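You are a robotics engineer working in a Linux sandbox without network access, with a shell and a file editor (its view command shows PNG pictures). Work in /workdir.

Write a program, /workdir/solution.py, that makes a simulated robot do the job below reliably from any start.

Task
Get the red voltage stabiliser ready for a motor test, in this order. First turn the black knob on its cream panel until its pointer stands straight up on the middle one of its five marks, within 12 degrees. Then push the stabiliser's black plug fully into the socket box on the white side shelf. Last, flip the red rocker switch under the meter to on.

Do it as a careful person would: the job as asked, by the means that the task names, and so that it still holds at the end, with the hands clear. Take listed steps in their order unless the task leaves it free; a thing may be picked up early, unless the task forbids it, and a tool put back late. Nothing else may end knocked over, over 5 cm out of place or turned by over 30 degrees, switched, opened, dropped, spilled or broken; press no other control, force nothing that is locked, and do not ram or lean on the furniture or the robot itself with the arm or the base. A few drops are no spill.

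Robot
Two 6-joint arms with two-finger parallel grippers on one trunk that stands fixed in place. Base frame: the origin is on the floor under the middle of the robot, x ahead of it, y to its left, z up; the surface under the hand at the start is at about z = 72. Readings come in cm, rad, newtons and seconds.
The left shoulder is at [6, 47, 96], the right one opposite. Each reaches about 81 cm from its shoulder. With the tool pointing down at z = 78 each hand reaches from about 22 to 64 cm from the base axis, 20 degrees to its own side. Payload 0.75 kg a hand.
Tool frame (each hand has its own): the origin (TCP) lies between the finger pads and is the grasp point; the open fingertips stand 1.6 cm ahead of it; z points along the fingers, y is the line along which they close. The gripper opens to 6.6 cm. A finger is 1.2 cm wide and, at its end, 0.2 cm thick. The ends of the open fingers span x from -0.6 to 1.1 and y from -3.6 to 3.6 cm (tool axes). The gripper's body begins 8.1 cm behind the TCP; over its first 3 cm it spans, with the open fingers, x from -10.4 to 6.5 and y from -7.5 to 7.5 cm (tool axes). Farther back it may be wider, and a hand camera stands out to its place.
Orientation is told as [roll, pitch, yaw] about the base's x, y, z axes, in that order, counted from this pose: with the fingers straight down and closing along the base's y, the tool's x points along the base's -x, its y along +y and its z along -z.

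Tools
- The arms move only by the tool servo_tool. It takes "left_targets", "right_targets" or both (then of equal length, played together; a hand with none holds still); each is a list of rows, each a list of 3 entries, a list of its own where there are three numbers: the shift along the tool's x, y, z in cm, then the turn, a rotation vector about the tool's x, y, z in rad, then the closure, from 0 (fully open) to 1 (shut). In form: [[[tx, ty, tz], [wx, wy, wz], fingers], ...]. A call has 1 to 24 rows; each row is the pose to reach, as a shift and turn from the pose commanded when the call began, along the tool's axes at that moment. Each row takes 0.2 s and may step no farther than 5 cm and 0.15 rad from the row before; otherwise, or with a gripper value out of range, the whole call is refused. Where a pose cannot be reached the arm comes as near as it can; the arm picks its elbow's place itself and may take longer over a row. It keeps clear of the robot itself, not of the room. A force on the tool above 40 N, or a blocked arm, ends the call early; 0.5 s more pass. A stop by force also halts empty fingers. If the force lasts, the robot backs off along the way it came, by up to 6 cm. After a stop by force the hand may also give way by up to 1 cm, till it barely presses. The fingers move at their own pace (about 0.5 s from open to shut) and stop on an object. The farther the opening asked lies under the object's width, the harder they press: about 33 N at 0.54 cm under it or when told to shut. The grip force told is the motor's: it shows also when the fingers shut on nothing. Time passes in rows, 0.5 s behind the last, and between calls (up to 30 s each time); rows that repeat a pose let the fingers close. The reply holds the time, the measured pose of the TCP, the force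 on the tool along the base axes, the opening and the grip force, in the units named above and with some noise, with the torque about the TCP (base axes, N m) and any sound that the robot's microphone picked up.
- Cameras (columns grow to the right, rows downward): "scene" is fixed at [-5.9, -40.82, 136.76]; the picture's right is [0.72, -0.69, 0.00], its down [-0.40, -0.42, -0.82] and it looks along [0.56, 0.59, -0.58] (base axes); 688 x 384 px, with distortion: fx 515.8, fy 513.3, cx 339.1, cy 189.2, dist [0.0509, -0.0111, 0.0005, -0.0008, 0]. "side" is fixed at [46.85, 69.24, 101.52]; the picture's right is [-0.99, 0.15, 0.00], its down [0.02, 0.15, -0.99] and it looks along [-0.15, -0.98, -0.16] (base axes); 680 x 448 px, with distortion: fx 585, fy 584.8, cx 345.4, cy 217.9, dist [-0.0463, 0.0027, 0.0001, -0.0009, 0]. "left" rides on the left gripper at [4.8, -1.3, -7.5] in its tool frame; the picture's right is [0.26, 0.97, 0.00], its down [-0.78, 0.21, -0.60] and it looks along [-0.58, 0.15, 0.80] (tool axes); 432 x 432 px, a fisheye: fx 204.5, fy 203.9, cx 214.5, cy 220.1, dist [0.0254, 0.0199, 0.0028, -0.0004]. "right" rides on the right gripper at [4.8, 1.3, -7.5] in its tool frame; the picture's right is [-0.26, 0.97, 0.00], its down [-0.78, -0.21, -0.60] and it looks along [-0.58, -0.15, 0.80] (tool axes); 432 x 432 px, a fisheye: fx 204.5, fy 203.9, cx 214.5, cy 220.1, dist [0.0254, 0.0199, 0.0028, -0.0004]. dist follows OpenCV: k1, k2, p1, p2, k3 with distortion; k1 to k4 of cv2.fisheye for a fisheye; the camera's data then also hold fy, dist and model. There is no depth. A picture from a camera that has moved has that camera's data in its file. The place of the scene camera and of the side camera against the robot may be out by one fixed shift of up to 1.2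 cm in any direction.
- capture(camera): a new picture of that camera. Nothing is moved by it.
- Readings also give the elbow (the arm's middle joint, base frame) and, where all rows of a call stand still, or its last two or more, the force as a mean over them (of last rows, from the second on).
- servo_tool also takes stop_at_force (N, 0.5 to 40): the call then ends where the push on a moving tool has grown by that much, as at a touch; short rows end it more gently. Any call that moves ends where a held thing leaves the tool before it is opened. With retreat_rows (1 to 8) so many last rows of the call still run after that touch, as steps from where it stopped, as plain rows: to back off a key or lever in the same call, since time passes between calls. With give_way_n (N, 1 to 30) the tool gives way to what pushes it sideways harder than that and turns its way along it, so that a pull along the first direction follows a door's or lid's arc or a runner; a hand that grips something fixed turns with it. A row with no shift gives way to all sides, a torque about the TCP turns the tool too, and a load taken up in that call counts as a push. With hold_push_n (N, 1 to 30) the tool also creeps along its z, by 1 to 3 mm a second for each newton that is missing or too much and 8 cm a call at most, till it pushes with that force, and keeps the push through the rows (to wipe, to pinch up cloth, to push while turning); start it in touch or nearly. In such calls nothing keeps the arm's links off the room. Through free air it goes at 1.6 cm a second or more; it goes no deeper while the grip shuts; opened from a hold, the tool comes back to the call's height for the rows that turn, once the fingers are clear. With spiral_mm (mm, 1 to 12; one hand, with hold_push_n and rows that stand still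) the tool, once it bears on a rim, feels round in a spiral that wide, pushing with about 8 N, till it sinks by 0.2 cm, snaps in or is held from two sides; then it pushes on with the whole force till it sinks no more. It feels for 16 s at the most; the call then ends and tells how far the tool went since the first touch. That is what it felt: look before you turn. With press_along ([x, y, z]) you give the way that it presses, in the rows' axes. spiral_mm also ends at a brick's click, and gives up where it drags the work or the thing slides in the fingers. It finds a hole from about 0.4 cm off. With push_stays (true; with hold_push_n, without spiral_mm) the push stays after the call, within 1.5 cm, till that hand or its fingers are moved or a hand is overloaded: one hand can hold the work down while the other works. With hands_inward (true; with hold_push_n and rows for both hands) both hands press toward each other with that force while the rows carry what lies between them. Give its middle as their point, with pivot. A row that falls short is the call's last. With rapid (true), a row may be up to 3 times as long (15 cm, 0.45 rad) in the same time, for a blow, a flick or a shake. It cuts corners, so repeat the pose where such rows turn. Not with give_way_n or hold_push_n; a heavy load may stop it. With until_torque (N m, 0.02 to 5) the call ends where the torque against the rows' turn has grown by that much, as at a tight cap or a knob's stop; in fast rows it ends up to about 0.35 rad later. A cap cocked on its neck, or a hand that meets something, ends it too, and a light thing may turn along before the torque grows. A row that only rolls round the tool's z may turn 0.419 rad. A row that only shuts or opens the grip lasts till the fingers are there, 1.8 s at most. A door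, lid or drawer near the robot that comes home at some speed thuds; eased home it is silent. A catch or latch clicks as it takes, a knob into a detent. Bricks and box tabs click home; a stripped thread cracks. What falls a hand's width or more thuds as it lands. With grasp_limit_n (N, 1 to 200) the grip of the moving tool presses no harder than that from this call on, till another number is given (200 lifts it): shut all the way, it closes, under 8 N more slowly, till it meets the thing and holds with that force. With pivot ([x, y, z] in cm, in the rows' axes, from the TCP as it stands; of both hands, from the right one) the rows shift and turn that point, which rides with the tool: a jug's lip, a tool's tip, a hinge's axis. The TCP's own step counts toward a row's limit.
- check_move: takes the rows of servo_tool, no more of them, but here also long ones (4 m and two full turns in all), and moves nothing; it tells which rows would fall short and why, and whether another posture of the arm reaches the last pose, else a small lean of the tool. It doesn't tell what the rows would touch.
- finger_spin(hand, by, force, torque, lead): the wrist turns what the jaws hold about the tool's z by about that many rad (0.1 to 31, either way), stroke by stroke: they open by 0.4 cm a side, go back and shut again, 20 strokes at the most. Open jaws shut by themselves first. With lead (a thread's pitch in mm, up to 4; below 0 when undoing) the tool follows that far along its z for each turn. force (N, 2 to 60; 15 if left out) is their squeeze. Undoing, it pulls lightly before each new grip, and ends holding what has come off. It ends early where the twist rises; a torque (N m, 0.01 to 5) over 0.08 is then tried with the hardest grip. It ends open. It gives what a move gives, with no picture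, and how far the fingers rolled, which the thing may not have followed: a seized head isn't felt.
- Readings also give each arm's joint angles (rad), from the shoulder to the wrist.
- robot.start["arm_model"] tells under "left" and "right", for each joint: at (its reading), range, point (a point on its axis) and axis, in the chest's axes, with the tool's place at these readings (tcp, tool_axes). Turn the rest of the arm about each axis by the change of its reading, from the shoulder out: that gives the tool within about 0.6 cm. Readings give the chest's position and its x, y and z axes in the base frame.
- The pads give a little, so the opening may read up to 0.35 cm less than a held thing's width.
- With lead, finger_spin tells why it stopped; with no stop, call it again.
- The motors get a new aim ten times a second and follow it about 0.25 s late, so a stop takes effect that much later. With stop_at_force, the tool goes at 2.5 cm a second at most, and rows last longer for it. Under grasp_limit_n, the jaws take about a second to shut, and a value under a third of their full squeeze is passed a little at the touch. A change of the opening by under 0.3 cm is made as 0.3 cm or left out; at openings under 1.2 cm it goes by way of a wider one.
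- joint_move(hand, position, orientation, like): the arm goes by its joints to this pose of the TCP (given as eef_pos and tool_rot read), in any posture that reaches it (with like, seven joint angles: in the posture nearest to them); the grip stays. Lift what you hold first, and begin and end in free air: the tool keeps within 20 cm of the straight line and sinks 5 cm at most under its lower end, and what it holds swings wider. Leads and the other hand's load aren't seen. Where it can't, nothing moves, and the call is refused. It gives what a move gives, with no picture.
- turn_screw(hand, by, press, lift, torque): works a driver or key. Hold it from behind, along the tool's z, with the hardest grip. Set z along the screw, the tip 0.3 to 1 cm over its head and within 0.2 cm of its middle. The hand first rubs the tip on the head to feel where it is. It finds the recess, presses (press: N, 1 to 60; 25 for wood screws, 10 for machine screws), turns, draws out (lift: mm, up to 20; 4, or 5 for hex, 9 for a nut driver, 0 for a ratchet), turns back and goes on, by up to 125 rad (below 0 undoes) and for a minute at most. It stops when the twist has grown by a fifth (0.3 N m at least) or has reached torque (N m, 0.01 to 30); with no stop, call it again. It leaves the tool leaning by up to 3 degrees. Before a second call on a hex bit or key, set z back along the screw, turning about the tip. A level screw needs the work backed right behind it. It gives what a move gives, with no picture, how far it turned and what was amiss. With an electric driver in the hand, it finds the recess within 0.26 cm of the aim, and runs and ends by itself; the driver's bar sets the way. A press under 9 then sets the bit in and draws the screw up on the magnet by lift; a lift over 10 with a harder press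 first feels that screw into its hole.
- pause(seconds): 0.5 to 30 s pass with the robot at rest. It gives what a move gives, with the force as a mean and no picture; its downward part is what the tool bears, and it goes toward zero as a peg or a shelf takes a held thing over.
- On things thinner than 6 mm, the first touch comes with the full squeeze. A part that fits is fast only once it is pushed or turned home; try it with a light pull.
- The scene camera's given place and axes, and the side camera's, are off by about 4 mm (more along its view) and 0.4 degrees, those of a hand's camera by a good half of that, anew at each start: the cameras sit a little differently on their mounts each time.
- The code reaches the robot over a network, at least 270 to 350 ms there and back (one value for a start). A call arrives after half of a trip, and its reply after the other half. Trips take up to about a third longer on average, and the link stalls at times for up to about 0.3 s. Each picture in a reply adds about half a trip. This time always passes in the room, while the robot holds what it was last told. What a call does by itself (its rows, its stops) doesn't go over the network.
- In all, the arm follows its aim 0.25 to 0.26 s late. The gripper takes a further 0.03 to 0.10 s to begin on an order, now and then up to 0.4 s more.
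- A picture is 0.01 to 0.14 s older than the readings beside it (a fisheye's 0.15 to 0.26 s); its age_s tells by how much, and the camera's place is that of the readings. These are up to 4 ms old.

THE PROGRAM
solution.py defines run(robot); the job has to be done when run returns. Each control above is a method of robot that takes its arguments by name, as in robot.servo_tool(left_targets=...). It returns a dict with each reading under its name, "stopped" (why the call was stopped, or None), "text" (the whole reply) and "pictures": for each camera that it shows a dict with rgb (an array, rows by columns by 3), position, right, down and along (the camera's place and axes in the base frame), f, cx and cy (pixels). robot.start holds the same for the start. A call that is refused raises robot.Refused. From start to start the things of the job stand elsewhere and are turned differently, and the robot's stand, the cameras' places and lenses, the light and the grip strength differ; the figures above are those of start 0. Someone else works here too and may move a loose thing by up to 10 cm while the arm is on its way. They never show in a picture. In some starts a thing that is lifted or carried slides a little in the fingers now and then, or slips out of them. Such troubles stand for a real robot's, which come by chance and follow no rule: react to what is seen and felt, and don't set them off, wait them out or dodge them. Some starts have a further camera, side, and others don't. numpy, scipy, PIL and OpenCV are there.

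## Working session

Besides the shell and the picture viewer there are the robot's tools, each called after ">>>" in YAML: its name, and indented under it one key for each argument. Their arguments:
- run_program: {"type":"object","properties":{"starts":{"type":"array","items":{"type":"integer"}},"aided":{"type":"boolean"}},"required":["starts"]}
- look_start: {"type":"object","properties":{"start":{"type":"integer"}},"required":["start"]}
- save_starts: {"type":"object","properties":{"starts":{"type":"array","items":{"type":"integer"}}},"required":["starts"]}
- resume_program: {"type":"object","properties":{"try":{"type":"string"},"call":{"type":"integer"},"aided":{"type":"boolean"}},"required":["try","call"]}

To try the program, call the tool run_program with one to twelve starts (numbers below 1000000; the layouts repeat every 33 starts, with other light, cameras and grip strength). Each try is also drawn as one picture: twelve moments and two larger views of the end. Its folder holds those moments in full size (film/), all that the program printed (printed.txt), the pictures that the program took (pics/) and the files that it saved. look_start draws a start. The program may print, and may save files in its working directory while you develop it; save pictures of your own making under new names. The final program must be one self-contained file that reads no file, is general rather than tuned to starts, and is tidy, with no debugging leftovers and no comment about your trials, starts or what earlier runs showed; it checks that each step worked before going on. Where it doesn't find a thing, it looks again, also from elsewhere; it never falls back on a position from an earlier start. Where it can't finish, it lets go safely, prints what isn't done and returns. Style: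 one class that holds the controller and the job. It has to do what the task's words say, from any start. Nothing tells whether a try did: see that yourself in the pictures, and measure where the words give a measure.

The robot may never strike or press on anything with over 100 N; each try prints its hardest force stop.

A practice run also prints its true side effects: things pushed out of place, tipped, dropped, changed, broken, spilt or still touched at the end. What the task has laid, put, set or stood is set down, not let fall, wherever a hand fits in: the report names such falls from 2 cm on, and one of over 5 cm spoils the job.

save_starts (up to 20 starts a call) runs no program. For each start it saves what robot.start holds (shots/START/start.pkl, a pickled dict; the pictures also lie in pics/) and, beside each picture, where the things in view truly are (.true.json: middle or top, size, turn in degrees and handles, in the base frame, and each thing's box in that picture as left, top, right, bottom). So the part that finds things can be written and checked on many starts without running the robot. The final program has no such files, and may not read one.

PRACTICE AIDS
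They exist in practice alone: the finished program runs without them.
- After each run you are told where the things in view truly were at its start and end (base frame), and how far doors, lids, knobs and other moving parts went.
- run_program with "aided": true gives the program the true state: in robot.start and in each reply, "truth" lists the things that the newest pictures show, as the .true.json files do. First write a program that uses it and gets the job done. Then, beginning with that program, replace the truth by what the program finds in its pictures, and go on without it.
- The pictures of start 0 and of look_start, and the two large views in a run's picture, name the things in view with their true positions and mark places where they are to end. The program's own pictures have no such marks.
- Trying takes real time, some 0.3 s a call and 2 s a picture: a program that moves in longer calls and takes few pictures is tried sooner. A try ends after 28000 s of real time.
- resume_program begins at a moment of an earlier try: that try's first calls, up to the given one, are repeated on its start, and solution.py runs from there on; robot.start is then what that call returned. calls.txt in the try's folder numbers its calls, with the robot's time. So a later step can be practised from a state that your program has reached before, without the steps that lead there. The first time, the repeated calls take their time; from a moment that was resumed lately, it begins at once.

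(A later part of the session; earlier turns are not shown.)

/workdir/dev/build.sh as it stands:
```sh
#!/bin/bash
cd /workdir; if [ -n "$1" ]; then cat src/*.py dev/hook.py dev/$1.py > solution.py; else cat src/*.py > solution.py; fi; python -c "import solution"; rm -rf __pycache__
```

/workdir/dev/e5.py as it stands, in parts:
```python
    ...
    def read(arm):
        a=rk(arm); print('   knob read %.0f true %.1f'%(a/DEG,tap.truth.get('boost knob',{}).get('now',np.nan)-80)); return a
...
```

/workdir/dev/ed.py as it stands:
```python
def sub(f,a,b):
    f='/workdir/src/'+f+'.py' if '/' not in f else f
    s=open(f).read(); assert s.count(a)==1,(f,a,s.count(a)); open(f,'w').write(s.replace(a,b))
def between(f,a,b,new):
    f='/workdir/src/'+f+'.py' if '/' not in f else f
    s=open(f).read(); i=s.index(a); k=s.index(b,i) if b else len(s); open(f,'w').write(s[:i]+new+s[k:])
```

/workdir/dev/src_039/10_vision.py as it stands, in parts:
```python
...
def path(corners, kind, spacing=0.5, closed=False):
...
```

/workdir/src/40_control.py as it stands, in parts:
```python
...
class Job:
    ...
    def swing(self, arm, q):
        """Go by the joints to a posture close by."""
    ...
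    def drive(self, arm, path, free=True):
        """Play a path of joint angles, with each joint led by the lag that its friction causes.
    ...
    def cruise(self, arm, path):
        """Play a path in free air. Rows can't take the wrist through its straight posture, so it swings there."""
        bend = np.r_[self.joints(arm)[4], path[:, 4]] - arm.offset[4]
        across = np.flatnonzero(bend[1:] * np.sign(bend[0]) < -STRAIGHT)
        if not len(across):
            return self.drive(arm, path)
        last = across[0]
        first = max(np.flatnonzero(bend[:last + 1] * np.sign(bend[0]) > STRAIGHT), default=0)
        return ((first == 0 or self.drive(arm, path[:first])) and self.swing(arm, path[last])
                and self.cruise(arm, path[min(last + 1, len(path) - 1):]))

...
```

```bash
cd /workdir && python - <<'EOF'
exec(open('dev/ed.py').read())
sub('40_control','''        return ((first == 0 or self.drive(arm, path[:first])) and self.swing(arm, path[last])
                and self.cruise(arm, path[min(last + 1, len(path) - 1):]))''','''        if first and not self.drive(arm, path[:first]):
            return False
        if self.swing(arm, path[last]):
            return self.cruise(arm, path[min(last + 1, len(path) - 1):])
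        return not self.now["stopped"] and self.drive(arm, path[first:])''')
EOF
dev/build.sh w; grep -v "fit#" runs/039_start303/trace.txt | tr '\n' ';'; echo; grep -v "fit#" runs/039_start299/trace.txt | tr '\n' ';'
```

```text
> survey call 0;> set_knob call 2;> turn_knob left 0.72 call 7;> turn_knob left 0.7 call 20;> plug_in call 33;> find_plug left call 39;> confirm_plug left call 41;> take_plug left call 43;> push_plug left call 57;> switch_on call 70;> press_rocker left call 75;> press_rocker left call 89;> press_rocker left call 101;offsets [-0.   0.  -0.5 -2.1 -0.6 -0.6] [-0. -0. -0. -0.  0. -0.];SUM {'turn_knob': 2, 'find_plug': 1, 'confirm_plug': 1, 'restand_plug': 0, 'take_plug': 1, 'push_plug': 1, 'press_rocker': 3};
> survey call 0;> set_knob call 2;> turn_knob right 0.72 call 7;> turn_knob right 0.42 call 24;> plug_in call 38;> find_plug left call 49;> confirm_plug left call 53;> confirm_plug left call 55;> confirm_plug left call 61;> confirm_plug left call 63;> confirm_plug left call 67;> take_plug left call 69;> push_plug left call 82;> switch_on call 94;> press_rocker left call 100;offsets [ 0.9 -0.1  0.4 -1.3  0.6 -0.2] [ 2.2 -0.5  0.7 -3.4 -2.7 -1.9];SUM {'turn_knob': 2, 'find_plug': 1, 'confirm_plug': 5, 'restand_plug': 0, 'take_plug': 1, 'push_plug': 1, 'press_rocker': 1};
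```

>>> run_program:
  starts: [446,479,342,343,344,345,346,348,349,350]

```text
start 446: the program ran to its end; ended at 228 s after 92 calls; force stops 0; side effects: none; picture: runs/043_start446/film.png
truly, at the start (base frame, cm): boost knob middle [40.1, 12.3, 79.6], turned to 0.0 degrees (shut 0.0, open 160.0); stabiliser plug middle [28.6, 25.7, 74.0], turned 75.0 degrees; socket middle [31.0, 40.0, 72.5], turned 90.0 degrees; stabiliser switch middle [39.5, 23.9, 75.6], turned to -12.0 degrees (shut -12.0, open 12.0); voltmeter needle middle [39.4, 22.9, 82.3], turned to -0.0 degrees (shut 0.0, open 90.0); stabiliser cord middle [42.9, 32.4, 71.8]; insulation film square middle [40.7, -15.0, 72.0], its own corners [[42.3, -14.7, 72.0], [40.5, -13.3, 72.0], [39.1, -15.3, 72.0], [41.0, -16.6, 72.0]], 100% lying open; purple slot pick middle [47.7, 5.1, 73.0], turned -175.0 degrees; bearing cup middle [51.5, -2.2, 72.8], turned 90.0 degrees; insulation film square middle [40.7, -18.6, 72.0], its own corners [[42.4, -18.8, 72.0], [40.9, -16.9, 72.0], [39.1, -18.4, 72.0], [40.5, -20.2, 72.0]], 100% lying open; insulation film square middle [44.5, -15.8, 72.0], its own corners [[45.8, -16.8, 72.0], [45.6, -14.6, 72.0], [43.2, -14.7, 72.0], [43.4, -17.0, 72.0]], 100% lying open; voltage stabiliser middle [55.1, 17.9, 80.6], turned 95.0 degrees; insulation film square middle [44.5, -19.4, 72.0], its own corners [[45.4, -20.8, 72.0], [45.9, -18.5, 72.0], [43.6, -18.0, 72.0], [43.1, -20.2, 72.0]], 100% lying open; wooden tool handle middle [54.7, 3.6, 73.3], turned -168.0 degrees; insulation film square middle [40.7, -22.2, 72.0], its own corners [[42.2, -22.8, 72.0], [41.4, -20.7, 72.0], [39.2, -21.5, 72.0], [40.0, -23.7, 72.0]], 100% lying open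; insulation film square middle [44.5, -23.0, 72.0], its own corners [[45.0, -24.6, 72.0], [46.1, -22.6, 72.0], [44.0, -21.4, 72.0], [42.9, -23.4, 72.0]], 100% lying open
truly, at the end (base frame, cm): boost knob middle [40.1, 12.3, 79.6], turned to 80.0 degrees (shut 0.0, open 160.0); stabiliser plug middle [30.0, 40.0, 73.9], turned -89.0 degrees; socket middle [31.0, 40.0, 72.5], turned 90.0 degrees; stabiliser switch middle [39.5, 23.9, 75.8], turned to 12.0 degrees (shut -12.0, open 12.0); voltmeter needle middle [39.5, 21.2, 82.7], turned to 64.6 degrees (shut 0.0, open 90.0); fibre slot wedge middle [40.8, -36.1, 72.1], turned 104.0 degrees; stabiliser cord middle [38.4, 39.5, 72.6]; fibre slot wedge middle [42.7, -36.5, 72.1], turned 96.0 degrees; shallow liner tin middle [43.5, -44.0, 73.1], turned 90.0 degrees; ball bearing middle [43.5, -31.5, 72.5], turned 90.0 degrees; fibre slot wedge middle [44.6, -36.1, 72.1], turned 88.0 degrees; ball bearing middle [42.3, -27.3, 72.5], turned 90.0 degrees; fibre slot wedge middle [46.5, -36.5, 72.1], turned 80.0 degrees; insulation film square middle [40.7, -22.2, 72.0], its own corners [[42.2, -22.8, 72.0], [41.4, -20.7, 72.0], [39.2, -21.5, 72.0], [40.0, -23.7, 72.0]], 100% lying open; insulation film square middle [44.5, -23.0, 72.0], its own corners [[45.0, -24.6, 72.0], [46.1, -22.6, 72.0], [44.0, -21.4, 72.0], [42.9, -23.4, 72.0]], 100% lying open; insulation film square middle [40.7, -18.6, 72.0], its own corners [[42.4, -18.8, 72.0], [40.9, -16.9, 72.0], [39.1, -18.4, 72.0], [40.5, -20.2, 72.0]], 100% lying open
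truly, parts that move: boost knob turns from 0 (shut) to 160 (open) degrees: 0 at the start, 0 to 81 on the way, 80 at the end; stabiliser switch turns from -12 (shut) to 12 (open) degrees: -12 at the start, -12 to 12 on the way, 12 at the end; voltmeter needle turns from 0 (shut) to 90 (open) degrees: -0 at the start, -0 to 65.8 on the way, 64.6 at the end; lighter button slides from 0 (shut) to 4 (open) mm: -0 at the start, -0 to -0 on the way, -0 at the end
SUM {'turn_knob': 2, 'find_plug': 1, 'confirm_plug': 1, 'restand_plug': 0, 'take_plug': 1, 'push_plug': 1, 'press_rocker': 1}

start 479: the program ran to its end; ended at 342 s after 98 calls; force stops 0; side effects: none; picture: runs/043_start479/film.png
truly, at the start (base frame, cm): boost knob middle [40.1, 12.3, 79.6], turned to 0.0 degrees (shut 0.0, open 160.0); stabiliser plug middle [28.6, 25.6, 74.0], turned 75.0 degrees; socket middle [31.0, 40.0, 72.5], turned 90.0 degrees; stabiliser switch middle [39.5, 23.9, 75.6], turned to -12.0 degrees (shut -12.0, open 12.0); wiping rag middle [43.4, -57.7, 72.3], its own corners [[49.5, -64.1, 72.3], [48.4, -51.2, 72.3], [37.6, -51.5, 72.4], [38.7, -64.4, 72.3]], 100% lying open; shallow liner tin middle [43.5, -44.0, 73.1], turned 90.0 degrees; fan rotor middle [52.6, -50.5, 74.3], turned -180.0 degrees; rewound round stator middle [57.0, -57.0, 73.8], turned 90.0 degrees; steel varnish cup middle [43.5, -73.0, 75.1], turned 90.0 degrees; fibre slot wedge middle [42.7, -36.5, 72.1], turned 96.0 degrees; fibre slot wedge middle [40.8, -36.1, 72.1], turned 104.0 degrees; fibre slot wedge middle [44.6, -36.1, 72.1], turned 88.0 degrees; fibre slot wedge middle [46.5, -36.5, 72.1], turned 80.0 degrees; motor shell middle [58.0, -71.0, 73.4], turned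 90.0 degrees; ball bearing middle [43.5, -31.5, 72.5], turned 90.0 degrees; open varnish tin middle [43.5, -84.0, 76.3], turned 90.0 degrees
truly, at the end (base frame, cm): boost knob middle [40.1, 12.2, 79.6], turned to 80.0 degrees (shut 0.0, open 160.0); stabiliser plug middle [29.6, 40.3, 73.5], turned -102.0 degrees; socket middle [31.0, 40.0, 72.5], turned 90.0 degrees; stabiliser switch middle [39.5, 23.8, 75.6], turned to -12.0 degrees (shut -12.0, open 12.0); fibre slot wedge middle [40.8, -36.1, 72.1], turned 104.0 degrees; stabiliser cord middle [38.7, 39.1, 72.6]; fibre slot wedge middle [42.7, -36.5, 72.1], turned 96.0 degrees; shallow liner tin middle [43.5, -44.0, 73.1], turned 90.0 degrees; ball bearing middle [43.5, -31.5, 72.5], turned 90.0 degrees; ball bearing middle [42.3, -27.3, 72.5], turned 90.0 degrees; insulation film square middle [40.7, -22.2, 72.0], its own corners [[42.2, -22.8, 72.0], [41.4, -20.7, 72.0], [39.2, -21.6, 72.0], [40.0, -23.7, 72.0]], 100% lying open; insulation film square middle [44.5, -23.0, 72.0], its own corners [[45.0, -24.6, 72.0], [46.1, -22.6, 72.0], [44.0, -21.4, 72.0], [42.9, -23.4, 72.0]], 100% lying open; insulation film square middle [40.7, -18.6, 72.0], its own corners [[42.4, -18.8, 72.0], [40.9, -17.0, 72.0], [39.0, -18.4, 72.0], [40.5, -20.2, 72.0]], 100% lying open; wiping rag middle [43.4, -57.7, 72.3], its own corners [[49.5, -64.1, 72.3], [48.4, -51.2, 72.3], [37.6, -51.5, 72.4], [38.7, -64.4, 72.3]], 100% lying open; insulation film square middle [44.5, -19.4, 72.0], its own corners [[45.4, -20.8, 72.0], [45.9, -18.5, 72.0], [43.6, -18.0, 72.0], [43.1, -20.2, 72.0]], 100% lying open; voltage stabiliser middle [55.1, 17.8, 80.6], turned 95.0 degrees
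truly, parts that move: boost knob turns from 0 (shut) to 160 (open) degrees: 0 at the start, 0 to 80 on the way, 80 at the end; stabiliser switch turns from -12 (shut) to 12 (open) degrees: -12 at the start, -12 to -12 on the way, -12 at the end; voltmeter needle turns from 0 (shut) to 90 (open) degrees: -0 at the start, -0 to -0 on the way, -0 at the end; lighter button slides from 0 (shut) to 4 (open) mm: -0 at the start, -0 to -0 on the way, -0 at the end
Trouble: the plug is out of reach
Trouble: the plug is out of reach
Trouble: the plug is out of reach
Not done: the plug isn't in
Not done: the switch isn't on
SUM {'turn_knob': 2, 'find_plug': 4, 'confirm_plug': 4, 'restand_plug': 3, 'take_plug': 1, 'push_plug': 1, 'press_rocker': 0}

start 342: the program ran to its end; ended at 231 s after 96 calls; force stops 0; side effects: none; picture: runs/043_start342/film.png
truly, at the start (base frame, cm): boost knob middle [40.5, -16.1, 79.6], turned to 0.0 degrees (shut 0.0, open 160.0); stabiliser plug middle [31.3, -2.5, 74.0], turned -158.0 degrees; socket middle [53.7, 9.9, 72.5], turned 45.0 degrees; stabiliser switch middle [48.4, -7.5, 75.6], turned to -12.0 degrees (shut -12.0, open 12.0); voltage stabiliser middle [55.1, -22.8, 80.6], turned 50.0 degrees; purple slot pick middle [40.9, -26.6, 73.0], turned 140.0 degrees; wooden tool handle middle [44.7, -32.6, 73.3], turned 146.0 degrees; bearing cup middle [38.4, -34.5, 72.8], turned 45.0 degrees; capacitor with a cream lead middle [52.2, -37.6, 73.5], turned 146.0 degrees; gas lighter middle [50.2, -42.7, 72.6], turned 7.0 degrees; green wire offcut middle [46.4, -46.2, 72.1], turned 45.0 degrees; small motor rotor middle [41.4, -47.9, 74.0], turned 107.0 degrees; stabiliser cord middle [46.2, 7.4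, 73.3]; insulation film square middle [23.8, -39.1, 72.0], its own corners [[24.0, -40.8, 72.0], [25.5, -39.0, 72.0], [23.7, -37.4, 72.0], [22.2, -39.2, 72.0]], 100% lying open; small counter wheel middle [72.0, -39.5, 86.4], turned to 0.0 degrees (shut 0.0, open 360.0); insulation film square middle [21.7, -35.8, 72.0], its own corners [[23.1, -36.8, 72.0], [22.7, -34.5, 72.0], [20.3, -34.9, 72.0], [20.7, -37.2, 72.0]], 100% lying open
truly, at the end (base frame, cm): boost knob middle [40.5, -16.1, 79.6], turned to 80.0 degrees (shut 0.0, open 160.0); stabiliser plug middle [53.1, 10.6, 73.9], turned -135.0 degrees; socket middle [53.7, 9.9, 72.5], turned 45.0 degrees; stabiliser switch middle [48.3, -7.6, 75.8], turned to 12.0 degrees (shut -12.0, open 12.0); insulation film square middle [23.8, -39.1, 72.0], its own corners [[24.0, -40.8, 72.0], [25.5, -39.0, 72.0], [23.7, -37.4, 72.0], [22.2, -39.2, 72.0]], 100% lying open; insulation film square middle [21.7, -35.8, 72.0], its own corners [[23.1, -36.8, 72.0], [22.7, -34.5, 72.0], [20.3, -34.9, 72.0], [20.7, -37.2, 72.0]], 100% lying open; insulation film square middle [21.3, -41.6, 72.0], its own corners [[20.9, -43.3, 72.0], [22.9, -42.1, 72.0], [21.6, -40.0, 72.0], [19.7, -41.2, 72.0]], 100% lying open; insulation film square middle [19.2, -38.4, 72.0], its own corners [[20.2, -39.7, 72.0], [20.5, -37.4, 72.0], [18.1, -37.1, 72.0], [17.8, -39.4, 72.0]], 100% lying open; bearing cup middle [38.4, -34.5, 72.8], turned 45.0 degrees; insulation film square middle [18.7, -44.2, 72.0], its own corners [[17.9, -45.7, 72.0], [20.2, -45.1, 72.0], [19.5, -42.7, 72.0], [17.3, -43.3, 72.0]], 100% lying open; insulation film square middle [16.6, -40.9, 72.0], its own corners [[17.2, -42.5, 72.0], [18.2, -40.4, 72.0], [16.0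, -39.4, 72.0], [15.1, -41.5, 72.0]], 100% lying open; ball bearing middle [14.1, -45.7, 72.5], turned 45.0 degrees; small motor rotor middle [41.4, -47.9, 74.0], turned 107.0 degrees; wooden tool handle middle [44.7, -32.6, 73.3], turned 146.0 degrees; purple slot pick middle [40.9, -26.6, 73.0], turned 140.0 degrees; voltage stabiliser middle [55.1, -22.8, 80.6], turned 50.0 degrees
truly, parts that move: boost knob turns from 0 (shut) to 160 (open) degrees: 0 at the start, 0 to 81.9 on the way, 80 at the end; stabiliser switch turns from -12 (shut) to 12 (open) degrees: -12 at the start, -12 to 12 on the way, 12 at the end; small counter wheel turns from 0 (shut) to 360 (open) degrees: 0 at the start, 0 to 0 on the way, 0 at the end; winder spindle turns from 0 (shut) to 360 (open) degrees: -0 at the start, -0 to -0 on the way, -0 at the end; voltmeter needle turns from 0 (shut) to 90 (open) degrees: -0 at the start, -0 to 64.6 on the way, 64.6 at the end
SUM {'turn_knob': 2, 'find_plug': 1, 'confirm_plug': 1, 'restand_plug': 0, 'take_plug': 1, 'push_plug': 1, 'press_rocker': 1}

start 343: the program ran to its end; ended at 256 s after 100 calls; force stops 0; side effects: none; picture: runs/043_start343/film.png
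truly, at the start (base frame, cm): boost knob middle [47.6, -16.1, 79.6], turned to 0.0 degrees (shut 0.0, open 160.0); stabiliser plug middle [32.7, -1.8, 74.0], turned 135.0 degrees; socket middle [60.8, 9.9, 72.5], turned 45.0 degrees; stabiliser switch middle [55.4, -7.6, 75.6], turned to -12.0 degrees (shut -12.0, open 12.0); stabiliser cord middle [53.2, 6.7, 73.4]; voltage stabiliser middle [62.2, -22.8, 80.6], turned 50.0 degrees; purple slot pick middle [48.0, -26.6, 73.0], turned 140.0 degrees; bearing cup middle [45.5, -34.5, 72.8], turned 45.0 degrees; wooden tool handle middle [51.8, -32.6, 73.3], turned 146.0 degrees; insulation film square middle [28.8, -35.9, 72.0], its own corners [[30.2, -36.8, 72.0], [29.8, -34.5, 72.0], [27.4, -34.9, 72.0], [27.8, -37.2, 72.0]], 100% lying open; insulation film square middle [30.9, -39.1, 72.0], its own corners [[31.0, -40.8, 72.0], [32.6, -39.0, 72.0], [30.7, -37.5, 72.0], [29.2, -39.2, 72.0]], 100% lying open; insulation film square middle [26.2, -38.4, 72.0], its own corners [[27.3, -39.7, 72.0], [27.6, -37.4, 72.0], [25.2, -37.1, 72.0], [24.9, -39.4, 72.0]], 100% lying open; insulation film square middle [28.3, -41.7, 72.0], its own corners [[28.0, -43.3, 72.0], [30.0, -42.1, 72.0], [28.7, -40.0, 72.0], [26.7, -41.2, 72.0]], 100% lying open; insulation film square middle [23.7, -40.9, 72.0], its own corners [[24.3, -42.5, 72.0], [25.2, -40.4, 72.0], [23.1, -39.4, 72.0], [22.1, -41.5, 72.0]], 100% lying open; insulation film square middle [25.8, -44.2, 72.0], its own corners [[25.0, -45.7, 72.0], [27.2, -45.1, 72.0], [26.6, -42.7, 72.0], [24.4, -43.3, 72.0]], 100% lying open; capacitor with a cream lead middle [59.3, -37.6, 73.5], turned 146.0 degrees
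truly, at the end (base frame, cm): boost knob middle [47.6, -16.1, 79.6], turned to 80.0 degrees (shut 0.0, open 160.0); stabiliser plug middle [60.1, 10.5, 73.9], turned -134.0 degrees; socket middle [60.8, 9.9, 72.5], turned 45.0 degrees; stabiliser switch middle [55.4, -7.6, 75.8], turned to 12.0 degrees (shut -12.0, open 12.0); insulation film square middle [26.2, -38.4, 72.0], its own corners [[27.3, -39.7, 72.0], [27.6, -37.4, 72.0], [25.2, -37.1, 72.0], [24.9, -39.4, 72.0]], 100% lying open; insulation film square middle [28.8, -35.9, 72.0], its own corners [[30.2, -36.8, 72.0], [29.8, -34.5, 72.0], [27.4, -34.9, 72.0], [27.8, -37.2, 72.0]], 100% lying open; insulation film square middle [30.9, -39.1, 72.0], its own corners [[31.0, -40.8, 72.0], [32.6, -39.0, 72.0], [30.7, -37.5, 72.0], [29.2, -39.2, 72.0]], 100% lying open; insulation film square middle [28.3, -41.7, 72.0], its own corners [[28.0, -43.3, 72.0], [30.0, -42.1, 72.0], [28.7, -40.0, 72.0], [26.7, -41.2, 72.0]], 100% lying open; insulation film square middle [23.7, -40.9, 72.0], its own corners [[24.3, -42.5, 72.0], [25.2, -40.4, 72.0], [23.1, -39.4, 72.0], [22.1, -41.5, 72.0]], 100% lying open; insulation film square middle [25.8, -44.2, 72.0], its own corners [[25.0, -45.7, 72.0], [27.2, -45.1, 72.0], [26.6, -42.7, 72.0], [24.4, -43.3, 72.0]], 100% lying open; ball bearing middle [21.2, -45.7, 72.5], turned 45.0 degrees; ball bearing middle [19.1, -49.5, 72.5], turned 45.0 degrees; bearing cup middle [45.5, -34.5, 72.8], turned 45.0 degrees; fibre slot wedge middle [17.7, -55.2, 72.1], turned 35.0 degrees; small motor rotor middle [48.4, -47.9, 74.0], turned 107.0 degrees; purple slot pick middle [48.0, -26.6, 73.0], turned 140.0 degrees
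truly, parts that move: boost knob turns from 0 (shut) to 160 (open) degrees: 0 at the start, 0 to 82.3 on the way, 80 at the end; stabiliser switch turns from -12 (shut) to 12 (open) degrees: -12 at the start, -12 to 12 on the way, 12 at the end; voltmeter needle turns from 0 (shut) to 90 (open) degrees: -0 at the start, -0 to 64.6 on the way, 64.6 at the end; small counter wheel turns from 0 (shut) to 360 (open) degrees: 0 at the start, 0 to 0 on the way, 0 at the end
SUM {'turn_knob': 2, 'find_plug': 1, 'confirm_plug': 1, 'restand_plug': 0, 'take_plug': 1, 'push_plug': 1, 'press_rocker': 1}

start 344: the program ran to its end; ended at 231 s after 91 calls; force stops 0; side effects: none; picture: runs/043_start344/film.png
truly, at the start (base frame, cm): boost knob middle [37.0, -19.7, 79.6], turned to 0.0 degrees (shut 0.0, open 160.0); stabiliser plug middle [34.9, -13.3, 74.0], turned -139.0 degrees; socket middle [50.2, 6.4, 72.5], turned 45.0 degrees; stabiliser switch middle [44.8, -11.1, 75.6], turned to -12.0 degrees (shut -12.0, open 12.0); voltage stabiliser middle [51.5, -26.3, 80.6], turned 50.0 degrees; purple slot pick middle [37.4, -30.2, 73.0], turned 140.0 degrees; wooden tool handle middle [41.2, -36.2, 73.3], turned 146.0 degrees; bearing cup middle [34.9, -38.0, 72.8], turned 45.0 degrees; capacitor with a cream lead middle [48.7, -41.1, 73.5], turned 146.0 degrees; lighter button middle [42.9, -46.0, 72.6], slid to -0.0 (shut 0.0, open 0.4); stabiliser cord middle [41.6, 2.0, 73.8]; gas lighter middle [46.6, -46.2, 72.6], turned 7.0 degrees; sandpaper piece middle [47.8, -48.2, 72.0], its own corners [[46.0, -48.9, 72.0], [49.6, -48.8, 72.0], [49.6, -47.5, 72.0], [46.0, -47.7, 72.0]], 100% lying open; green wire offcut middle [42.9, -49.8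, 72.1], turned 45.0 degrees; binding string middle [55.6, -43.0, 72.1]; small motor rotor middle [37.8, -51.4, 74.0], turned 107.0 degrees
truly, at the end (base frame, cm): boost knob middle [37.0, -19.7, 79.6], turned to 80.0 degrees (shut 0.0, open 160.0); stabiliser plug middle [49.5, 7.0, 73.9], turned -135.0 degrees; socket middle [50.2, 6.4, 72.5], turned 45.0 degrees; stabiliser switch middle [44.8, -11.1, 75.8], turned to 12.0 degrees (shut -12.0, open 12.0); bearing cup middle [34.9, -38.0, 72.8], turned 45.0 degrees; insulation film square middle [20.3, -42.6, 72.0], its own corners [[20.4, -44.3, 72.0], [21.9, -42.6, 72.0], [20.1, -41.0, 72.0], [18.6, -42.7, 72.0]], 100% lying open; insulation film square middle [18.2, -39.4, 72.0], its own corners [[19.5, -40.3, 72.0], [19.1, -38.0, 72.0], [16.8, -38.5, 72.0], [17.2, -40.7, 72.0]], 100% lying open; purple slot pick middle [37.4, -30.2, 73.0], turned 140.0 degrees; wooden tool handle middle [41.2, -36.2, 73.3], turned 146.0 degrees; insulation film square middle [17.7, -45.2, 72.0], its own corners [[17.4, -46.8, 72.0], [19.4, -45.6, 72.0], [18.1, -43.6, 72.0], [16.1, -44.8, 72.0]], 100% lying open; insulation film square middle [15.6, -41.9, 72.0], its own corners [[16.7, -43.2, 72.0], [16.9, -40.9, 72.0], [14.6, -40.6, 72.0], [14.3, -42.9, 72.0]], 100% lying open; voltage stabiliser middle [51.5, -26.3, 80.6], turned 50.0 degrees; small motor rotor middle [37.8, -51.4, 74.0], turned 107.0 degrees; insulation film square middle [15.2, -47.7, 72.0], its own corners [[14.4, -49.2, 72.0], [16.6, -48.6, 72.0], [16.0, -46.3, 72.0], [13.8, -46.9, 72.0]], 100% lying open; insulation film square middle [13.1, -44.5, 72.0], its own corners [[13.7, -46.0, 72.0], [14.6, -43.9, 72.0], [12.4, -42.9, 72.0], [11.5, -45.0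, 72.0]], 100% lying open; lighter button middle [42.9, -46.0, 72.6], slid to -0.0 (shut 0.0, open 0.4)
truly, parts that move: boost knob turns from 0 (shut) to 160 (open) degrees: 0 at the start, 0 to 80.2 on the way, 80 at the end; stabiliser switch turns from -12 (shut) to 12 (open) degrees: -12 at the start, -12 to 12 on the way, 12 at the end; lighter button slides from 0 (shut) to 4 (open) mm: -0 at the start, -0 to -0 on the way, -0 at the end; voltmeter needle turns from 0 (shut) to 90 (open) degrees: -0 at the start, -0 to 64.6 on the way, 64.6 at the end
SUM {'turn_knob': 2, 'find_plug': 1, 'confirm_plug': 1, 'restand_plug': 0, 'take_plug': 1, 'push_plug': 1, 'press_rocker': 1}

start 345: the program ran to its end; ended at 217 s after 85 calls; force stops 0; side effects: none; picture: runs/043_start345/film.png
truly, at the start (base frame, cm): boost knob middle [44.1, -12.6, 79.6], turned to 0.0 degrees (shut 0.0, open 160.0); stabiliser plug middle [38.9, -3.1, 73.9], turned 15.0 degrees; socket middle [57.3, 13.4, 72.5], turned 45.0 degrees; stabiliser switch middle [51.9, -4.0, 75.6], turned to -12.0 degrees (shut -12.0, open 12.0); voltage stabiliser middle [58.6, -19.2, 80.6], turned 50.0 degrees; purple slot pick middle [44.4, -23.1, 73.0], turned 140.0 degrees; bearing cup middle [42.0, -30.9, 72.8], turned 45.0 degrees; insulation film square middle [25.2, -32.3, 72.0], its own corners [[26.6, -33.2, 72.0], [26.2, -31.0, 72.0], [23.9, -31.4, 72.0], [24.3, -33.7, 72.0]], 100% lying open; wooden tool handle middle [48.3, -29.1, 73.3], turned 146.0 degrees; stabiliser cord middle [54.6, -3.4, 74.5]; insulation film square middle [27.4, -35.6, 72.0], its own corners [[27.5, -37.2, 72.0], [29.0, -35.5, 72.0], [27.2, -33.9, 72.0], [25.7, -35.6, 72.0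]], 100% lying open; insulation film square middle [22.7, -34.9, 72.0], its own corners [[23.7, -36.1, 72.0], [24.0, -33.9, 72.0], [21.6, -33.6, 72.0], [21.4, -35.9, 72.0]], 100% lying open; insulation film square middle [24.8, -38.1, 72.0], its own corners [[24.5, -39.7, 72.0], [26.4, -38.5, 72.0], [25.2, -36.5, 72.0], [23.2, -37.7, 72.0]], 100% lying open; insulation film square middle [20.2, -37.4, 72.0], its own corners [[20.8, -38.9, 72.0], [21.7, -36.8, 72.0], [19.5, -35.9, 72.0], [18.6, -38.0, 72.0]], 100% lying open; insulation film square middle [22.3, -40.7, 72.0], its own corners [[21.5, -42.1, 72.0], [23.7, -41.5, 72.0], [23.1, -39.2, 72.0], [20.9, -39.8, 72.0]], 100% lying open; capacitor with a cream lead middle [55.7, -34.0, 73.5], turned 146.0 degrees
truly, at the end (base frame, cm): boost knob middle [44.1, -12.6, 79.6], turned to 80.0 degrees (shut 0.0, open 160.0); stabiliser plug middle [57.9, 12.8, 73.9], turned 45.0 degrees; socket middle [57.3, 13.4, 72.5], turned 45.0 degrees; stabiliser switch middle [51.9, -4.0, 75.8], turned to 12.0 degrees (shut -12.0, open 12.0); insulation film square middle [24.8, -38.1, 72.0], its own corners [[24.5, -39.7, 72.0], [26.4, -38.5, 72.0], [25.2, -36.5, 72.0], [23.2, -37.7, 72.0]], 100% lying open; insulation film square middle [27.4, -35.6, 72.0], its own corners [[27.5, -37.2, 72.0], [29.0, -35.5, 72.0], [27.2, -33.9, 72.0], [25.7, -35.6, 72.0]], 100% lying open; insulation film square middle [22.3, -40.7, 72.0], its own corners [[21.5, -42.1, 72.0], [23.7, -41.5, 72.0], [23.1, -39.2, 72.0], [20.9, -39.8, 72.0]], 100% lying open; insulation film square middle [22.7, -34.9, 72.0], its own corners [[23.7, -36.1, 72.0], [24.0, -33.9, 72.0], [21.6, -33.6, 72.0], [21.4, -35.9, 72.0]], 100% lying open; insulation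 film square middle [25.2, -32.3, 72.0], its own corners [[26.6, -33.2, 72.0], [26.2, -31.0, 72.0], [23.9, -31.4, 72.0], [24.3, -33.7, 72.0]], 100% lying open; insulation film square middle [20.2, -37.4, 72.0], its own corners [[20.8, -38.9, 72.0], [21.7, -36.8, 72.0], [19.5, -35.9, 72.0], [18.6, -38.0, 72.0]], 100% lying open; ball bearing middle [17.7, -42.1, 72.5], turned 45.0 degrees; ball bearing middle [15.6, -46.0, 72.5], turned 45.0 degrees; bearing cup middle [42.0, -30.9, 72.8], turned 45.0 degrees; small motor rotor middle [44.9, -44.3, 74.0], turned 107.0 degrees; wooden tool handle middle [48.3, -29.1, 73.3], turned 146.0 degrees; purple slot pick middle [44.4, -23.1, 73.0], turned 140.0 degrees
truly, parts that move: boost knob turns from 0 (shut) to 160 (open) degrees: 0 at the start, 0 to 80 on the way, 80 at the end; stabiliser switch turns from -12 (shut) to 12 (open) degrees: -12 at the start, -12 to 12 on the way, 12 at the end; voltmeter needle turns from 0 (shut) to 90 (open) degrees: -0 at the start, -0 to 64.6 on the way, 64.6 at the end; lighter button slides from 0 (shut) to 4 (open) mm: -0 at the start, -0 to -0 on the way, -0 at the end
SUM {'turn_knob': 2, 'find_plug': 1, 'confirm_plug': 1, 'restand_plug': 0, 'take_plug': 1, 'push_plug': 1, 'press_rocker': 1}

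start 346: the program ran to its end; ended at 234 s after 93 calls; force stops 0; side effects: none; picture: runs/043_start346/film.png
truly, at the start (base frame, cm): boost knob middle [40.5, -16.1, 79.6], turned to 0.0 degrees (shut 0.0, open 160.0); stabiliser plug middle [36.0, 7.2, 74.0], turned 144.0 degrees; socket middle [53.7, 9.9, 72.5], turned 45.0 degrees; stabiliser switch middle [48.4, -7.5, 75.6], turned to -12.0 degrees (shut -12.0, open 12.0); stabiliser cord middle [53.3, 8.6, 72.4]; voltage stabiliser middle [55.1, -22.8, 80.6], turned 50.0 degrees; purple slot pick middle [40.9, -26.6, 73.0], turned 140.0 degrees; bearing cup middle [38.4, -34.5, 72.8], turned 45.0 degrees; wooden tool handle middle [44.7, -32.6, 73.3], turned 146.0 degrees; insulation film square middle [21.7, -35.8, 72.0], its own corners [[23.1, -36.8, 72.0], [22.7, -34.5, 72.0], [20.3, -34.9, 72.0], [20.7, -37.2, 72.0]], 100% lying open; insulation film square middle [23.8, -39.1, 72.0], its own corners [[24.0, -40.8, 72.0], [25.5, -39.0, 72.0], [23.7, -37.4, 72.0], [22.2, -39.2, 72.0]], 100% lying open; insulation film square middle [19.2, -38.4, 72.0], its own corners [[20.2, -39.7, 72.0], [20.5, -37.4, 72.0], [18.1, -37.1, 72.0], [17.8, -39.4, 72.0]], 100% lying open; insulation film square middle [21.3, -41.6, 72.0], its own corners [[20.9, -43.3, 72.0], [22.9, -42.1, 72.0], [21.6, -40.0, 72.0], [19.7, -41.2, 72.0]], 100% lying open; insulation film square middle [16.6, -40.9, 72.0], its own corners [[17.2, -42.5, 72.0], [18.2, -40.4, 72.0], [16.0, -39.4, 72.0], [15.1, -41.5, 72.0]], 100% lying open; insulation film square middle [18.7, -44.2, 72.0], its own corners [[17.9, -45.7, 72.0], [20.2, -45.1, 72.0], [19.5, -42.7, 72.0], [17.3, -43.3, 72.0]], 100% lying open
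truly, at the end (base frame, cm): boost knob middle [40.5, -16.1, 79.6], turned to 80.0 degrees (shut 0.0, open 160.0); stabiliser plug middle [53.1, 10.6, 73.9], turned -135.0 degrees; socket middle [53.7, 9.9, 72.5], turned 45.0 degrees; stabiliser switch middle [48.4, -7.6, 75.8], turned to 12.0 degrees (shut -12.0, open 12.0); insulation film square middle [23.8, -39.1, 72.0], its own corners [[24.0, -40.8, 72.0], [25.5, -39.0, 72.0], [23.7, -37.4, 72.0], [22.2, -39.2, 72.0]], 100% lying open; insulation film square middle [21.7, -35.8, 72.0], its own corners [[23.1, -36.8, 72.0], [22.7, -34.5, 72.0], [20.3, -34.9, 72.0], [20.7, -37.2, 72.0]], 100% lying open; insulation film square middle [21.3, -41.6, 72.0], its own corners [[20.9, -43.3, 72.0], [22.9, -42.1, 72.0], [21.6, -40.0, 72.0], [19.7, -41.2, 72.0]], 100% lying open; insulation film square middle [19.2, -38.4, 72.0], its own corners [[20.2, -39.7, 72.0], [20.5, -37.4, 72.0], [18.1, -37.1, 72.0], [17.8, -39.4, 72.0]], 100% lying open; bearing cup middle [38.4, -34.5, 72.8], turned 45.0 degrees; insulation film square middle [18.7, -44.2, 72.0], its own corners [[17.9, -45.7, 72.0], [20.2, -45.1, 72.0], [19.5, -42.7, 72.0], [17.3, -43.3, 72.0]], 100% lying open; insulation film square middle [16.6, -40.9, 72.0], its own corners [[17.2, -42.5, 72.0], [18.2, -40.4, 72.0], [16.0, -39.4, 72.0], [15.1, -41.5, 72.0]], 100% lying open; ball bearing middle [14.1, -45.7, 72.5], turned 45.0 degrees; small motor rotor middle [41.4, -47.9, 74.0], turned 107.0 degrees; wooden tool handle middle [44.7, -32.6, 73.3], turned 146.0 degrees; purple slot pick middle [40.9, -26.6, 73.0], turned 140.0 degrees; voltage stabiliser middle [55.1, -22.8, 80.6], turned 50.0 degrees
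truly, parts that move: boost knob turns from 0 (shut) to 160 (open) degrees: 0 at the start, 0 to 83.6 on the way, 80 at the end; stabiliser switch turns from -12 (shut) to 12 (open) degrees: -12 at the start, -12 to 12 on the way, 12 at the end; voltmeter needle turns from 0 (shut) to 90 (open) degrees: -0 at the start, -0 to 64.6 on the way, 64.6 at the end; small counter wheel turns from 0 (shut) to 360 (open) degrees: 0 at the start, 0 to 0 on the way, 0 at the end
SUM {'turn_knob': 2, 'find_plug': 1, 'confirm_plug': 1, 'restand_plug': 0, 'take_plug': 1, 'push_plug': 1, 'press_rocker': 1}

start 348: the program ran to its end; ended at 228 s after 93 calls; force stops 0; side effects: none; picture: runs/043_start348/film.png
truly, at the start (base frame, cm): boost knob middle [40.5, -16.1, 79.6], turned to 0.0 degrees (shut 0.0, open 160.0); stabiliser plug middle [31.7, -10.2, 73.9], turned 14.0 degrees; socket middle [53.7, 9.9, 72.5], turned 45.0 degrees; stabiliser switch middle [48.4, -7.6, 75.6], turned to -12.0 degrees (shut -12.0, open 12.0); voltage stabiliser middle [55.1, -22.8, 80.6], turned 50.0 degrees; purple slot pick middle [40.9, -26.6, 73.0], turned 140.0 degrees; stabiliser cord middle [48.9, -7.9, 75.0]; wooden tool handle middle [44.7, -32.6, 73.3], turned 146.0 degrees; bearing cup middle [38.4, -34.5, 72.8], turned 45.0 degrees; steel pin middle [41.5, -40.5, 72.1], turned 45.0 degrees; insulation film square middle [21.7, -35.9, 72.0], its own corners [[23.1, -36.8, 72.0], [22.7, -34.5, 72.0], [20.3, -34.9, 72.0], [20.7, -37.2, 72.0]], 100% lying open; insulation film square middle [23.8, -39.1, 72.0], its own corners [[24.0, -40.8, 72.0], [25.5, -39.0, 72.0], [23.7, -37.5, 72.0], [22.2, -39.2, 72.0]], 100% lying open; lighter button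 middle [46.4, -42.5, 72.6], slid to -0.0 (shut 0.0, open 0.4); capacitor with a cream lead middle [52.2, -37.6, 73.5], turned 146.0 degrees; gas lighter middle [50.2, -42.7, 72.6], turned 7.0 degrees; insulation film square middle [19.2, -38.4, 72.0], its own corners [[20.2, -39.7, 72.0], [20.5, -37.4, 72.0], [18.1, -37.1, 72.0], [17.8, -39.4, 72.0]], 100% lying open
truly, at the end (base frame, cm): boost knob middle [40.5, -16.2, 79.6], turned to 80.0 degrees (shut 0.0, open 160.0); stabiliser plug middle [54.4, 9.2, 73.9], turned 44.0 degrees; socket middle [53.7, 9.9, 72.5], turned 45.0 degrees; stabiliser switch middle [48.3, -7.6, 75.8], turned to 12.0 degrees (shut -12.0, open 12.0); insulation film square middle [23.8, -39.1, 72.0], its own corners [[24.0, -40.8, 72.0], [25.5, -39.0, 72.0], [23.7, -37.5, 72.0], [22.2, -39.2, 72.0]], 100% lying open; insulation film square middle [21.7, -35.9, 72.0], its own corners [[23.1, -36.8, 72.0], [22.7, -34.5, 72.0], [20.3, -34.9, 72.0], [20.7, -37.2, 72.0]], 100% lying open; insulation film square middle [21.3, -41.7, 72.0], its own corners [[20.9, -43.3, 72.0], [22.9, -42.1, 72.0], [21.6, -40.0, 72.0], [19.7, -41.2, 72.0]], 100% lying open; insulation film square middle [19.2, -38.4, 72.0], its own corners [[20.2, -39.7, 72.0], [20.5, -37.4, 72.0], [18.1, -37.1, 72.0], [17.8, -39.4, 72.0]], 100% lying open; bearing cup middle [38.4, -34.5, 72.8], turned 45.0 degrees; insulation film square middle [18.7, -44.2, 72.0], its own corners [[17.9, -45.7, 72.0], [20.2, -45.1, 72.0], [19.5, -42.7, 72.0], [17.3, -43.3, 72.0]], 100% lying open; insulation film square middle [16.6, -40.9, 72.0], its own corners [[17.2, -42.5, 72.0], [18.2, -40.4, 72.0], [16.0, -39.4, 72.0], [15.0, -41.5, 72.0]], 100% lying open; ball bearing middle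 [14.1, -45.7, 72.5], turned 45.0 degrees; purple slot pick middle [40.9, -26.6, 73.0], turned 140.0 degrees; wooden tool handle middle [44.7, -32.6, 73.3], turned 146.0 degrees; small motor rotor middle [41.4, -47.9, 74.0], turned 107.0 degrees; ball bearing middle [12.0, -49.5, 72.5], turned 45.0 degrees
truly, parts that move: boost knob turns from 0 (shut) to 160 (open) degrees: 0 at the start, 0 to 81.5 on the way, 80 at the end; stabiliser switch turns from -12 (shut) to 12 (open) degrees: -12 at the start, -12 to 12 on the way, 12 at the end; lighter button slides from 0 (shut) to 4 (open) mm: -0 at the start, -0 to -0 on the way, -0 at the end; voltmeter needle turns from 0 (shut) to 90 (open) degrees: -0 at the start, -0 to 64.6 on the way, 64.6 at the end
SUM {'turn_knob': 2, 'find_plug': 1, 'confirm_plug': 1, 'restand_plug': 0, 'take_plug': 1, 'push_plug': 1, 'press_rocker': 1}

start 349: the program ran to its end; ended at 246 s after 97 calls; force stops 0; side effects: none; picture: runs/043_start349/film.png
truly, at the start (base frame, cm): boost knob middle [55.1, -7.7, 79.6], turned to 0.0 degrees (shut 0.0, open 160.0); stabiliser plug middle [29.5, -1.7, 74.0], turned 153.0 degrees; socket middle [46.0, 20.0, 72.5], turned 90.0 degrees; stabiliser switch middle [54.5, 3.9, 75.6], turned to -12.0 degrees (shut -12.0, open 12.0); stabiliser cord middle [43.9, 15.4, 72.1]; insulation film square middle [55.7, -35.0, 72.0], its own corners [[57.3, -34.7, 72.0], [55.5, -33.3, 72.0], [54.1, -35.3, 72.0], [56.0, -36.6, 72.0]], 100% lying open; purple slot pick middle [62.7, -14.9, 73.0], turned -175.0 degrees; insulation film square middle [55.7, -38.6, 72.0], its own corners [[57.4, -38.7, 72.0], [56.0, -36.9, 72.0], [54.1, -38.4, 72.0], [55.5, -40.2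, 72.0]], 100% lying open; insulation film square middle [59.5, -35.8, 72.0], its own corners [[60.8, -36.8, 72.0], [60.6, -34.5, 72.0], [58.2, -34.7, 72.0], [58.4, -37.0, 72.0]], 100% lying open; bearing cup middle [66.5, -22.2, 72.8], turned 90.0 degrees; voltage stabiliser middle [70.1, -2.1, 80.6], turned 95.0 degrees; insulation film square middle [55.7, -42.2, 72.0], its own corners [[57.2, -42.8, 72.0], [56.4, -40.7, 72.0], [54.2, -41.5, 72.0], [55.0, -43.7, 72.0]], 100% lying open; insulation film square middle [59.5, -39.4, 72.0], its own corners [[60.4, -40.8, 72.0], [60.9, -38.5, 72.0], [58.6, -38.0, 72.0], [58.1, -40.2, 72.0]], 100% lying open; wooden tool handle middle [69.7, -16.4, 73.3], turned -168.0 degrees; insulation film square middle [59.5, -43.0, 72.0], its own corners [[60.0, -44.6, 72.0], [61.1, -42.6, 72.0], [59.1, -41.4, 72.0], [57.9, -43.4, 72.0]], 100% lying open; ball bearing middle [57.3, -47.3, 72.5], turned 90.0 degrees
truly, at the end (base frame, cm): boost knob middle [55.1, -7.7, 79.6], turned to 80.0 degrees (shut 0.0, open 160.0); stabiliser plug middle [45.0, 20.0, 73.9], turned -89.0 degrees; socket middle [46.0, 20.0, 72.5], turned 90.0 degrees; stabiliser switch middle [54.5, 3.9, 75.8], turned to 12.0 degrees (shut -12.0, open 12.0); stabiliser cord middle [44.6, 20.4, 71.6]; insulation film square middle [55.7, -38.6, 72.0], its own corners [[57.4, -38.7, 72.0], [56.0, -36.9, 72.0], [54.1, -38.4, 72.0], [55.5, -40.2, 72.0]], 100% lying open; insulation film square middle [55.7, -35.0, 72.0], its own corners [[57.3, -34.7, 72.0], [55.5, -33.3, 72.0], [54.1, -35.3, 72.0], [56.0, -36.6, 72.0]], 100% lying open; insulation film square middle [55.7, -42.2, 72.0], its own corners [[57.2, -42.8, 72.0], [56.4, -40.7, 72.0], [54.2, -41.5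, 72.0], [55.0, -43.7, 72.0]], 100% lying open; ball bearing middle [57.3, -47.3, 72.5], turned 90.0 degrees
truly, parts that move: boost knob turns from 0 (shut) to 160 (open) degrees: 0 at the start, 0 to 80 on the way, 80 at the end; stabiliser switch turns from -12 (shut) to 12 (open) degrees: -12 at the start, -12 to 12 on the way, 12 at the end; voltmeter needle turns from 0 (shut) to 90 (open) degrees: -0 at the start, -0 to 64.6 on the way, 64.6 at the end; small counter wheel turns from 0 (shut) to 360 (open) degrees: 0 at the start, 0 to 0 on the way, 0 at the end
SUM {'turn_knob': 2, 'find_plug': 1, 'confirm_plug': 1, 'restand_plug': 0, 'take_plug': 1, 'push_plug': 1, 'press_rocker': 1}

start 350: the program ran to its end; ended at 221 s after 86 calls; force stops 0; side effects: none; picture: runs/043_start350/film.png
truly, at the start (base frame, cm): boost knob middle [40.5, -16.1, 79.6], turned to 0.0 degrees (shut 0.0, open 160.0); stabiliser plug middle [32.9, -13.5, 73.8], turned 9.0 degrees; socket middle [53.7, 9.9, 72.5], turned 45.0 degrees; stabiliser switch middle [48.4, -7.5, 75.6], turned to -12.0 degrees (shut -12.0, open 12.0); voltage stabiliser middle [55.1, -22.8, 80.6], turned 50.0 degrees; purple slot pick middle [40.9, -26.6, 73.0], turned 140.0 degrees; wooden tool handle middle [44.7, -32.6, 73.3], turned 146.0 degrees; bearing cup middle [38.4, -34.5, 72.8], turned 45.0 degrees; stabiliser cord middle [48.9, -8.6, 74.8]; capacitor with a cream lead middle [52.2, -37.6, 73.5], turned 146.0 degrees; lighter button middle [46.4, -42.4, 72.6], slid to -0.0 (shut 0.0, open 0.4); gas lighter middle [50.2, -42.7, 72.6], turned 7.0 degrees; insulation film square middle [21.7, -35.8, 72.0], its own corners [[23.1, -36.8, 72.0], [22.7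, -34.5, 72.0], [20.3, -34.9, 72.0], [20.7, -37.2, 72.0]], 100% lying open; insulation film square middle [23.8, -39.1, 72.0], its own corners [[24.0, -40.8, 72.0], [25.5, -39.0, 72.0], [23.7, -37.4, 72.0], [22.2, -39.2, 72.0]], 100% lying open; green wire offcut middle [46.4, -46.2, 72.1], turned 45.0 degrees; small counter wheel middle [72.0, -39.5, 86.4], turned to 0.0 degrees (shut 0.0, open 360.0)
truly, at the end (base frame, cm): boost knob middle [40.5, -16.1, 79.6], turned to 80.0 degrees (shut 0.0, open 160.0); stabiliser plug middle [54.4, 9.2, 73.9], turned 44.0 degrees; socket middle [53.7, 9.9, 72.5], turned 45.0 degrees; stabiliser switch middle [48.4, -7.5, 75.8], turned to 12.0 degrees (shut -12.0, open 12.0); insulation film square middle [23.8, -39.1, 72.0], its own corners [[24.0, -40.8, 72.0], [25.5, -39.0, 72.0], [23.7, -37.4, 72.0], [22.2, -39.2, 72.0]], 100% lying open; insulation film square middle [21.7, -35.8, 72.0], its own corners [[23.1, -36.8, 72.0], [22.7, -34.5, 72.0], [20.3, -34.9, 72.0], [20.7, -37.2, 72.0]], 100% lying open; insulation film square middle [21.3, -41.6, 72.0], its own corners [[20.9, -43.3, 72.0], [22.9, -42.1, 72.0], [21.6, -40.0, 72.0], [19.7, -41.2, 72.0]], 100% lying open; bearing cup middle [38.4, -34.5, 72.8], turned 45.0 degrees; insulation film square middle [19.2, -38.4, 72.0], its own corners [[20.2, -39.7, 72.0], [20.5, -37.4, 72.0], [18.1, -37.1, 72.0], [17.8, -39.4, 72.0]], 100% lying open; insulation film square middle [18.7, -44.2, 72.0], its own corners [[17.9, -45.7, 72.0], [20.2, -45.1, 72.0], [19.5, -42.7, 72.0], [17.3, -43.3, 72.0]], 100% lying open; insulation film square middle [16.6, -40.9, 72.0], its own corners [[17.2, -42.5, 72.0], [18.2, -40.4, 72.0], [16.0, -39.4, 72.0], [15.1, -41.5, 72.0]],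 100% lying open; small motor rotor middle [41.4, -47.9, 74.0], turned 107.0 degrees; wooden tool handle middle [44.7, -32.6, 73.3], turned 146.0 degrees; purple slot pick middle [40.9, -26.6, 73.0], turned 140.0 degrees; voltage stabiliser middle [55.1, -22.8, 80.6], turned 50.0 degrees; gas lighter middle [50.2, -42.7, 72.6], turned 7.0 degrees
truly, parts that move: boost knob turns from 0 (shut) to 160 (open) degrees: 0 at the start, 0 to 80.8 on the way, 80 at the end; stabiliser switch turns from -12 (shut) to 12 (open) degrees: -12 at the start, -12 to 12 on the way, 12 at the end; lighter button slides from 0 (shut) to 4 (open) mm: -0 at the start, -0 to -0 on the way, -0 at the end; small counter wheel turns from 0 (shut) to 360 (open) degrees: 0 at the start, 0 to 0 on the way, 0 at the end; voltmeter needle turns from 0 (shut) to 90 (open) degrees: -0 at the start, -0 to 64.6 on the way, 64.6 at the end; spindle clamp disc slides from 0 (shut) to 90 (open) mm: 0 at the start, 0 to 0 on the way, 0 at the end
SUM {'turn_knob': 2, 'find_plug': 1, 'confirm_plug': 1, 'restand_plug': 0, 'take_plug': 1, 'push_plug': 1, 'press_rocker': 1}
```

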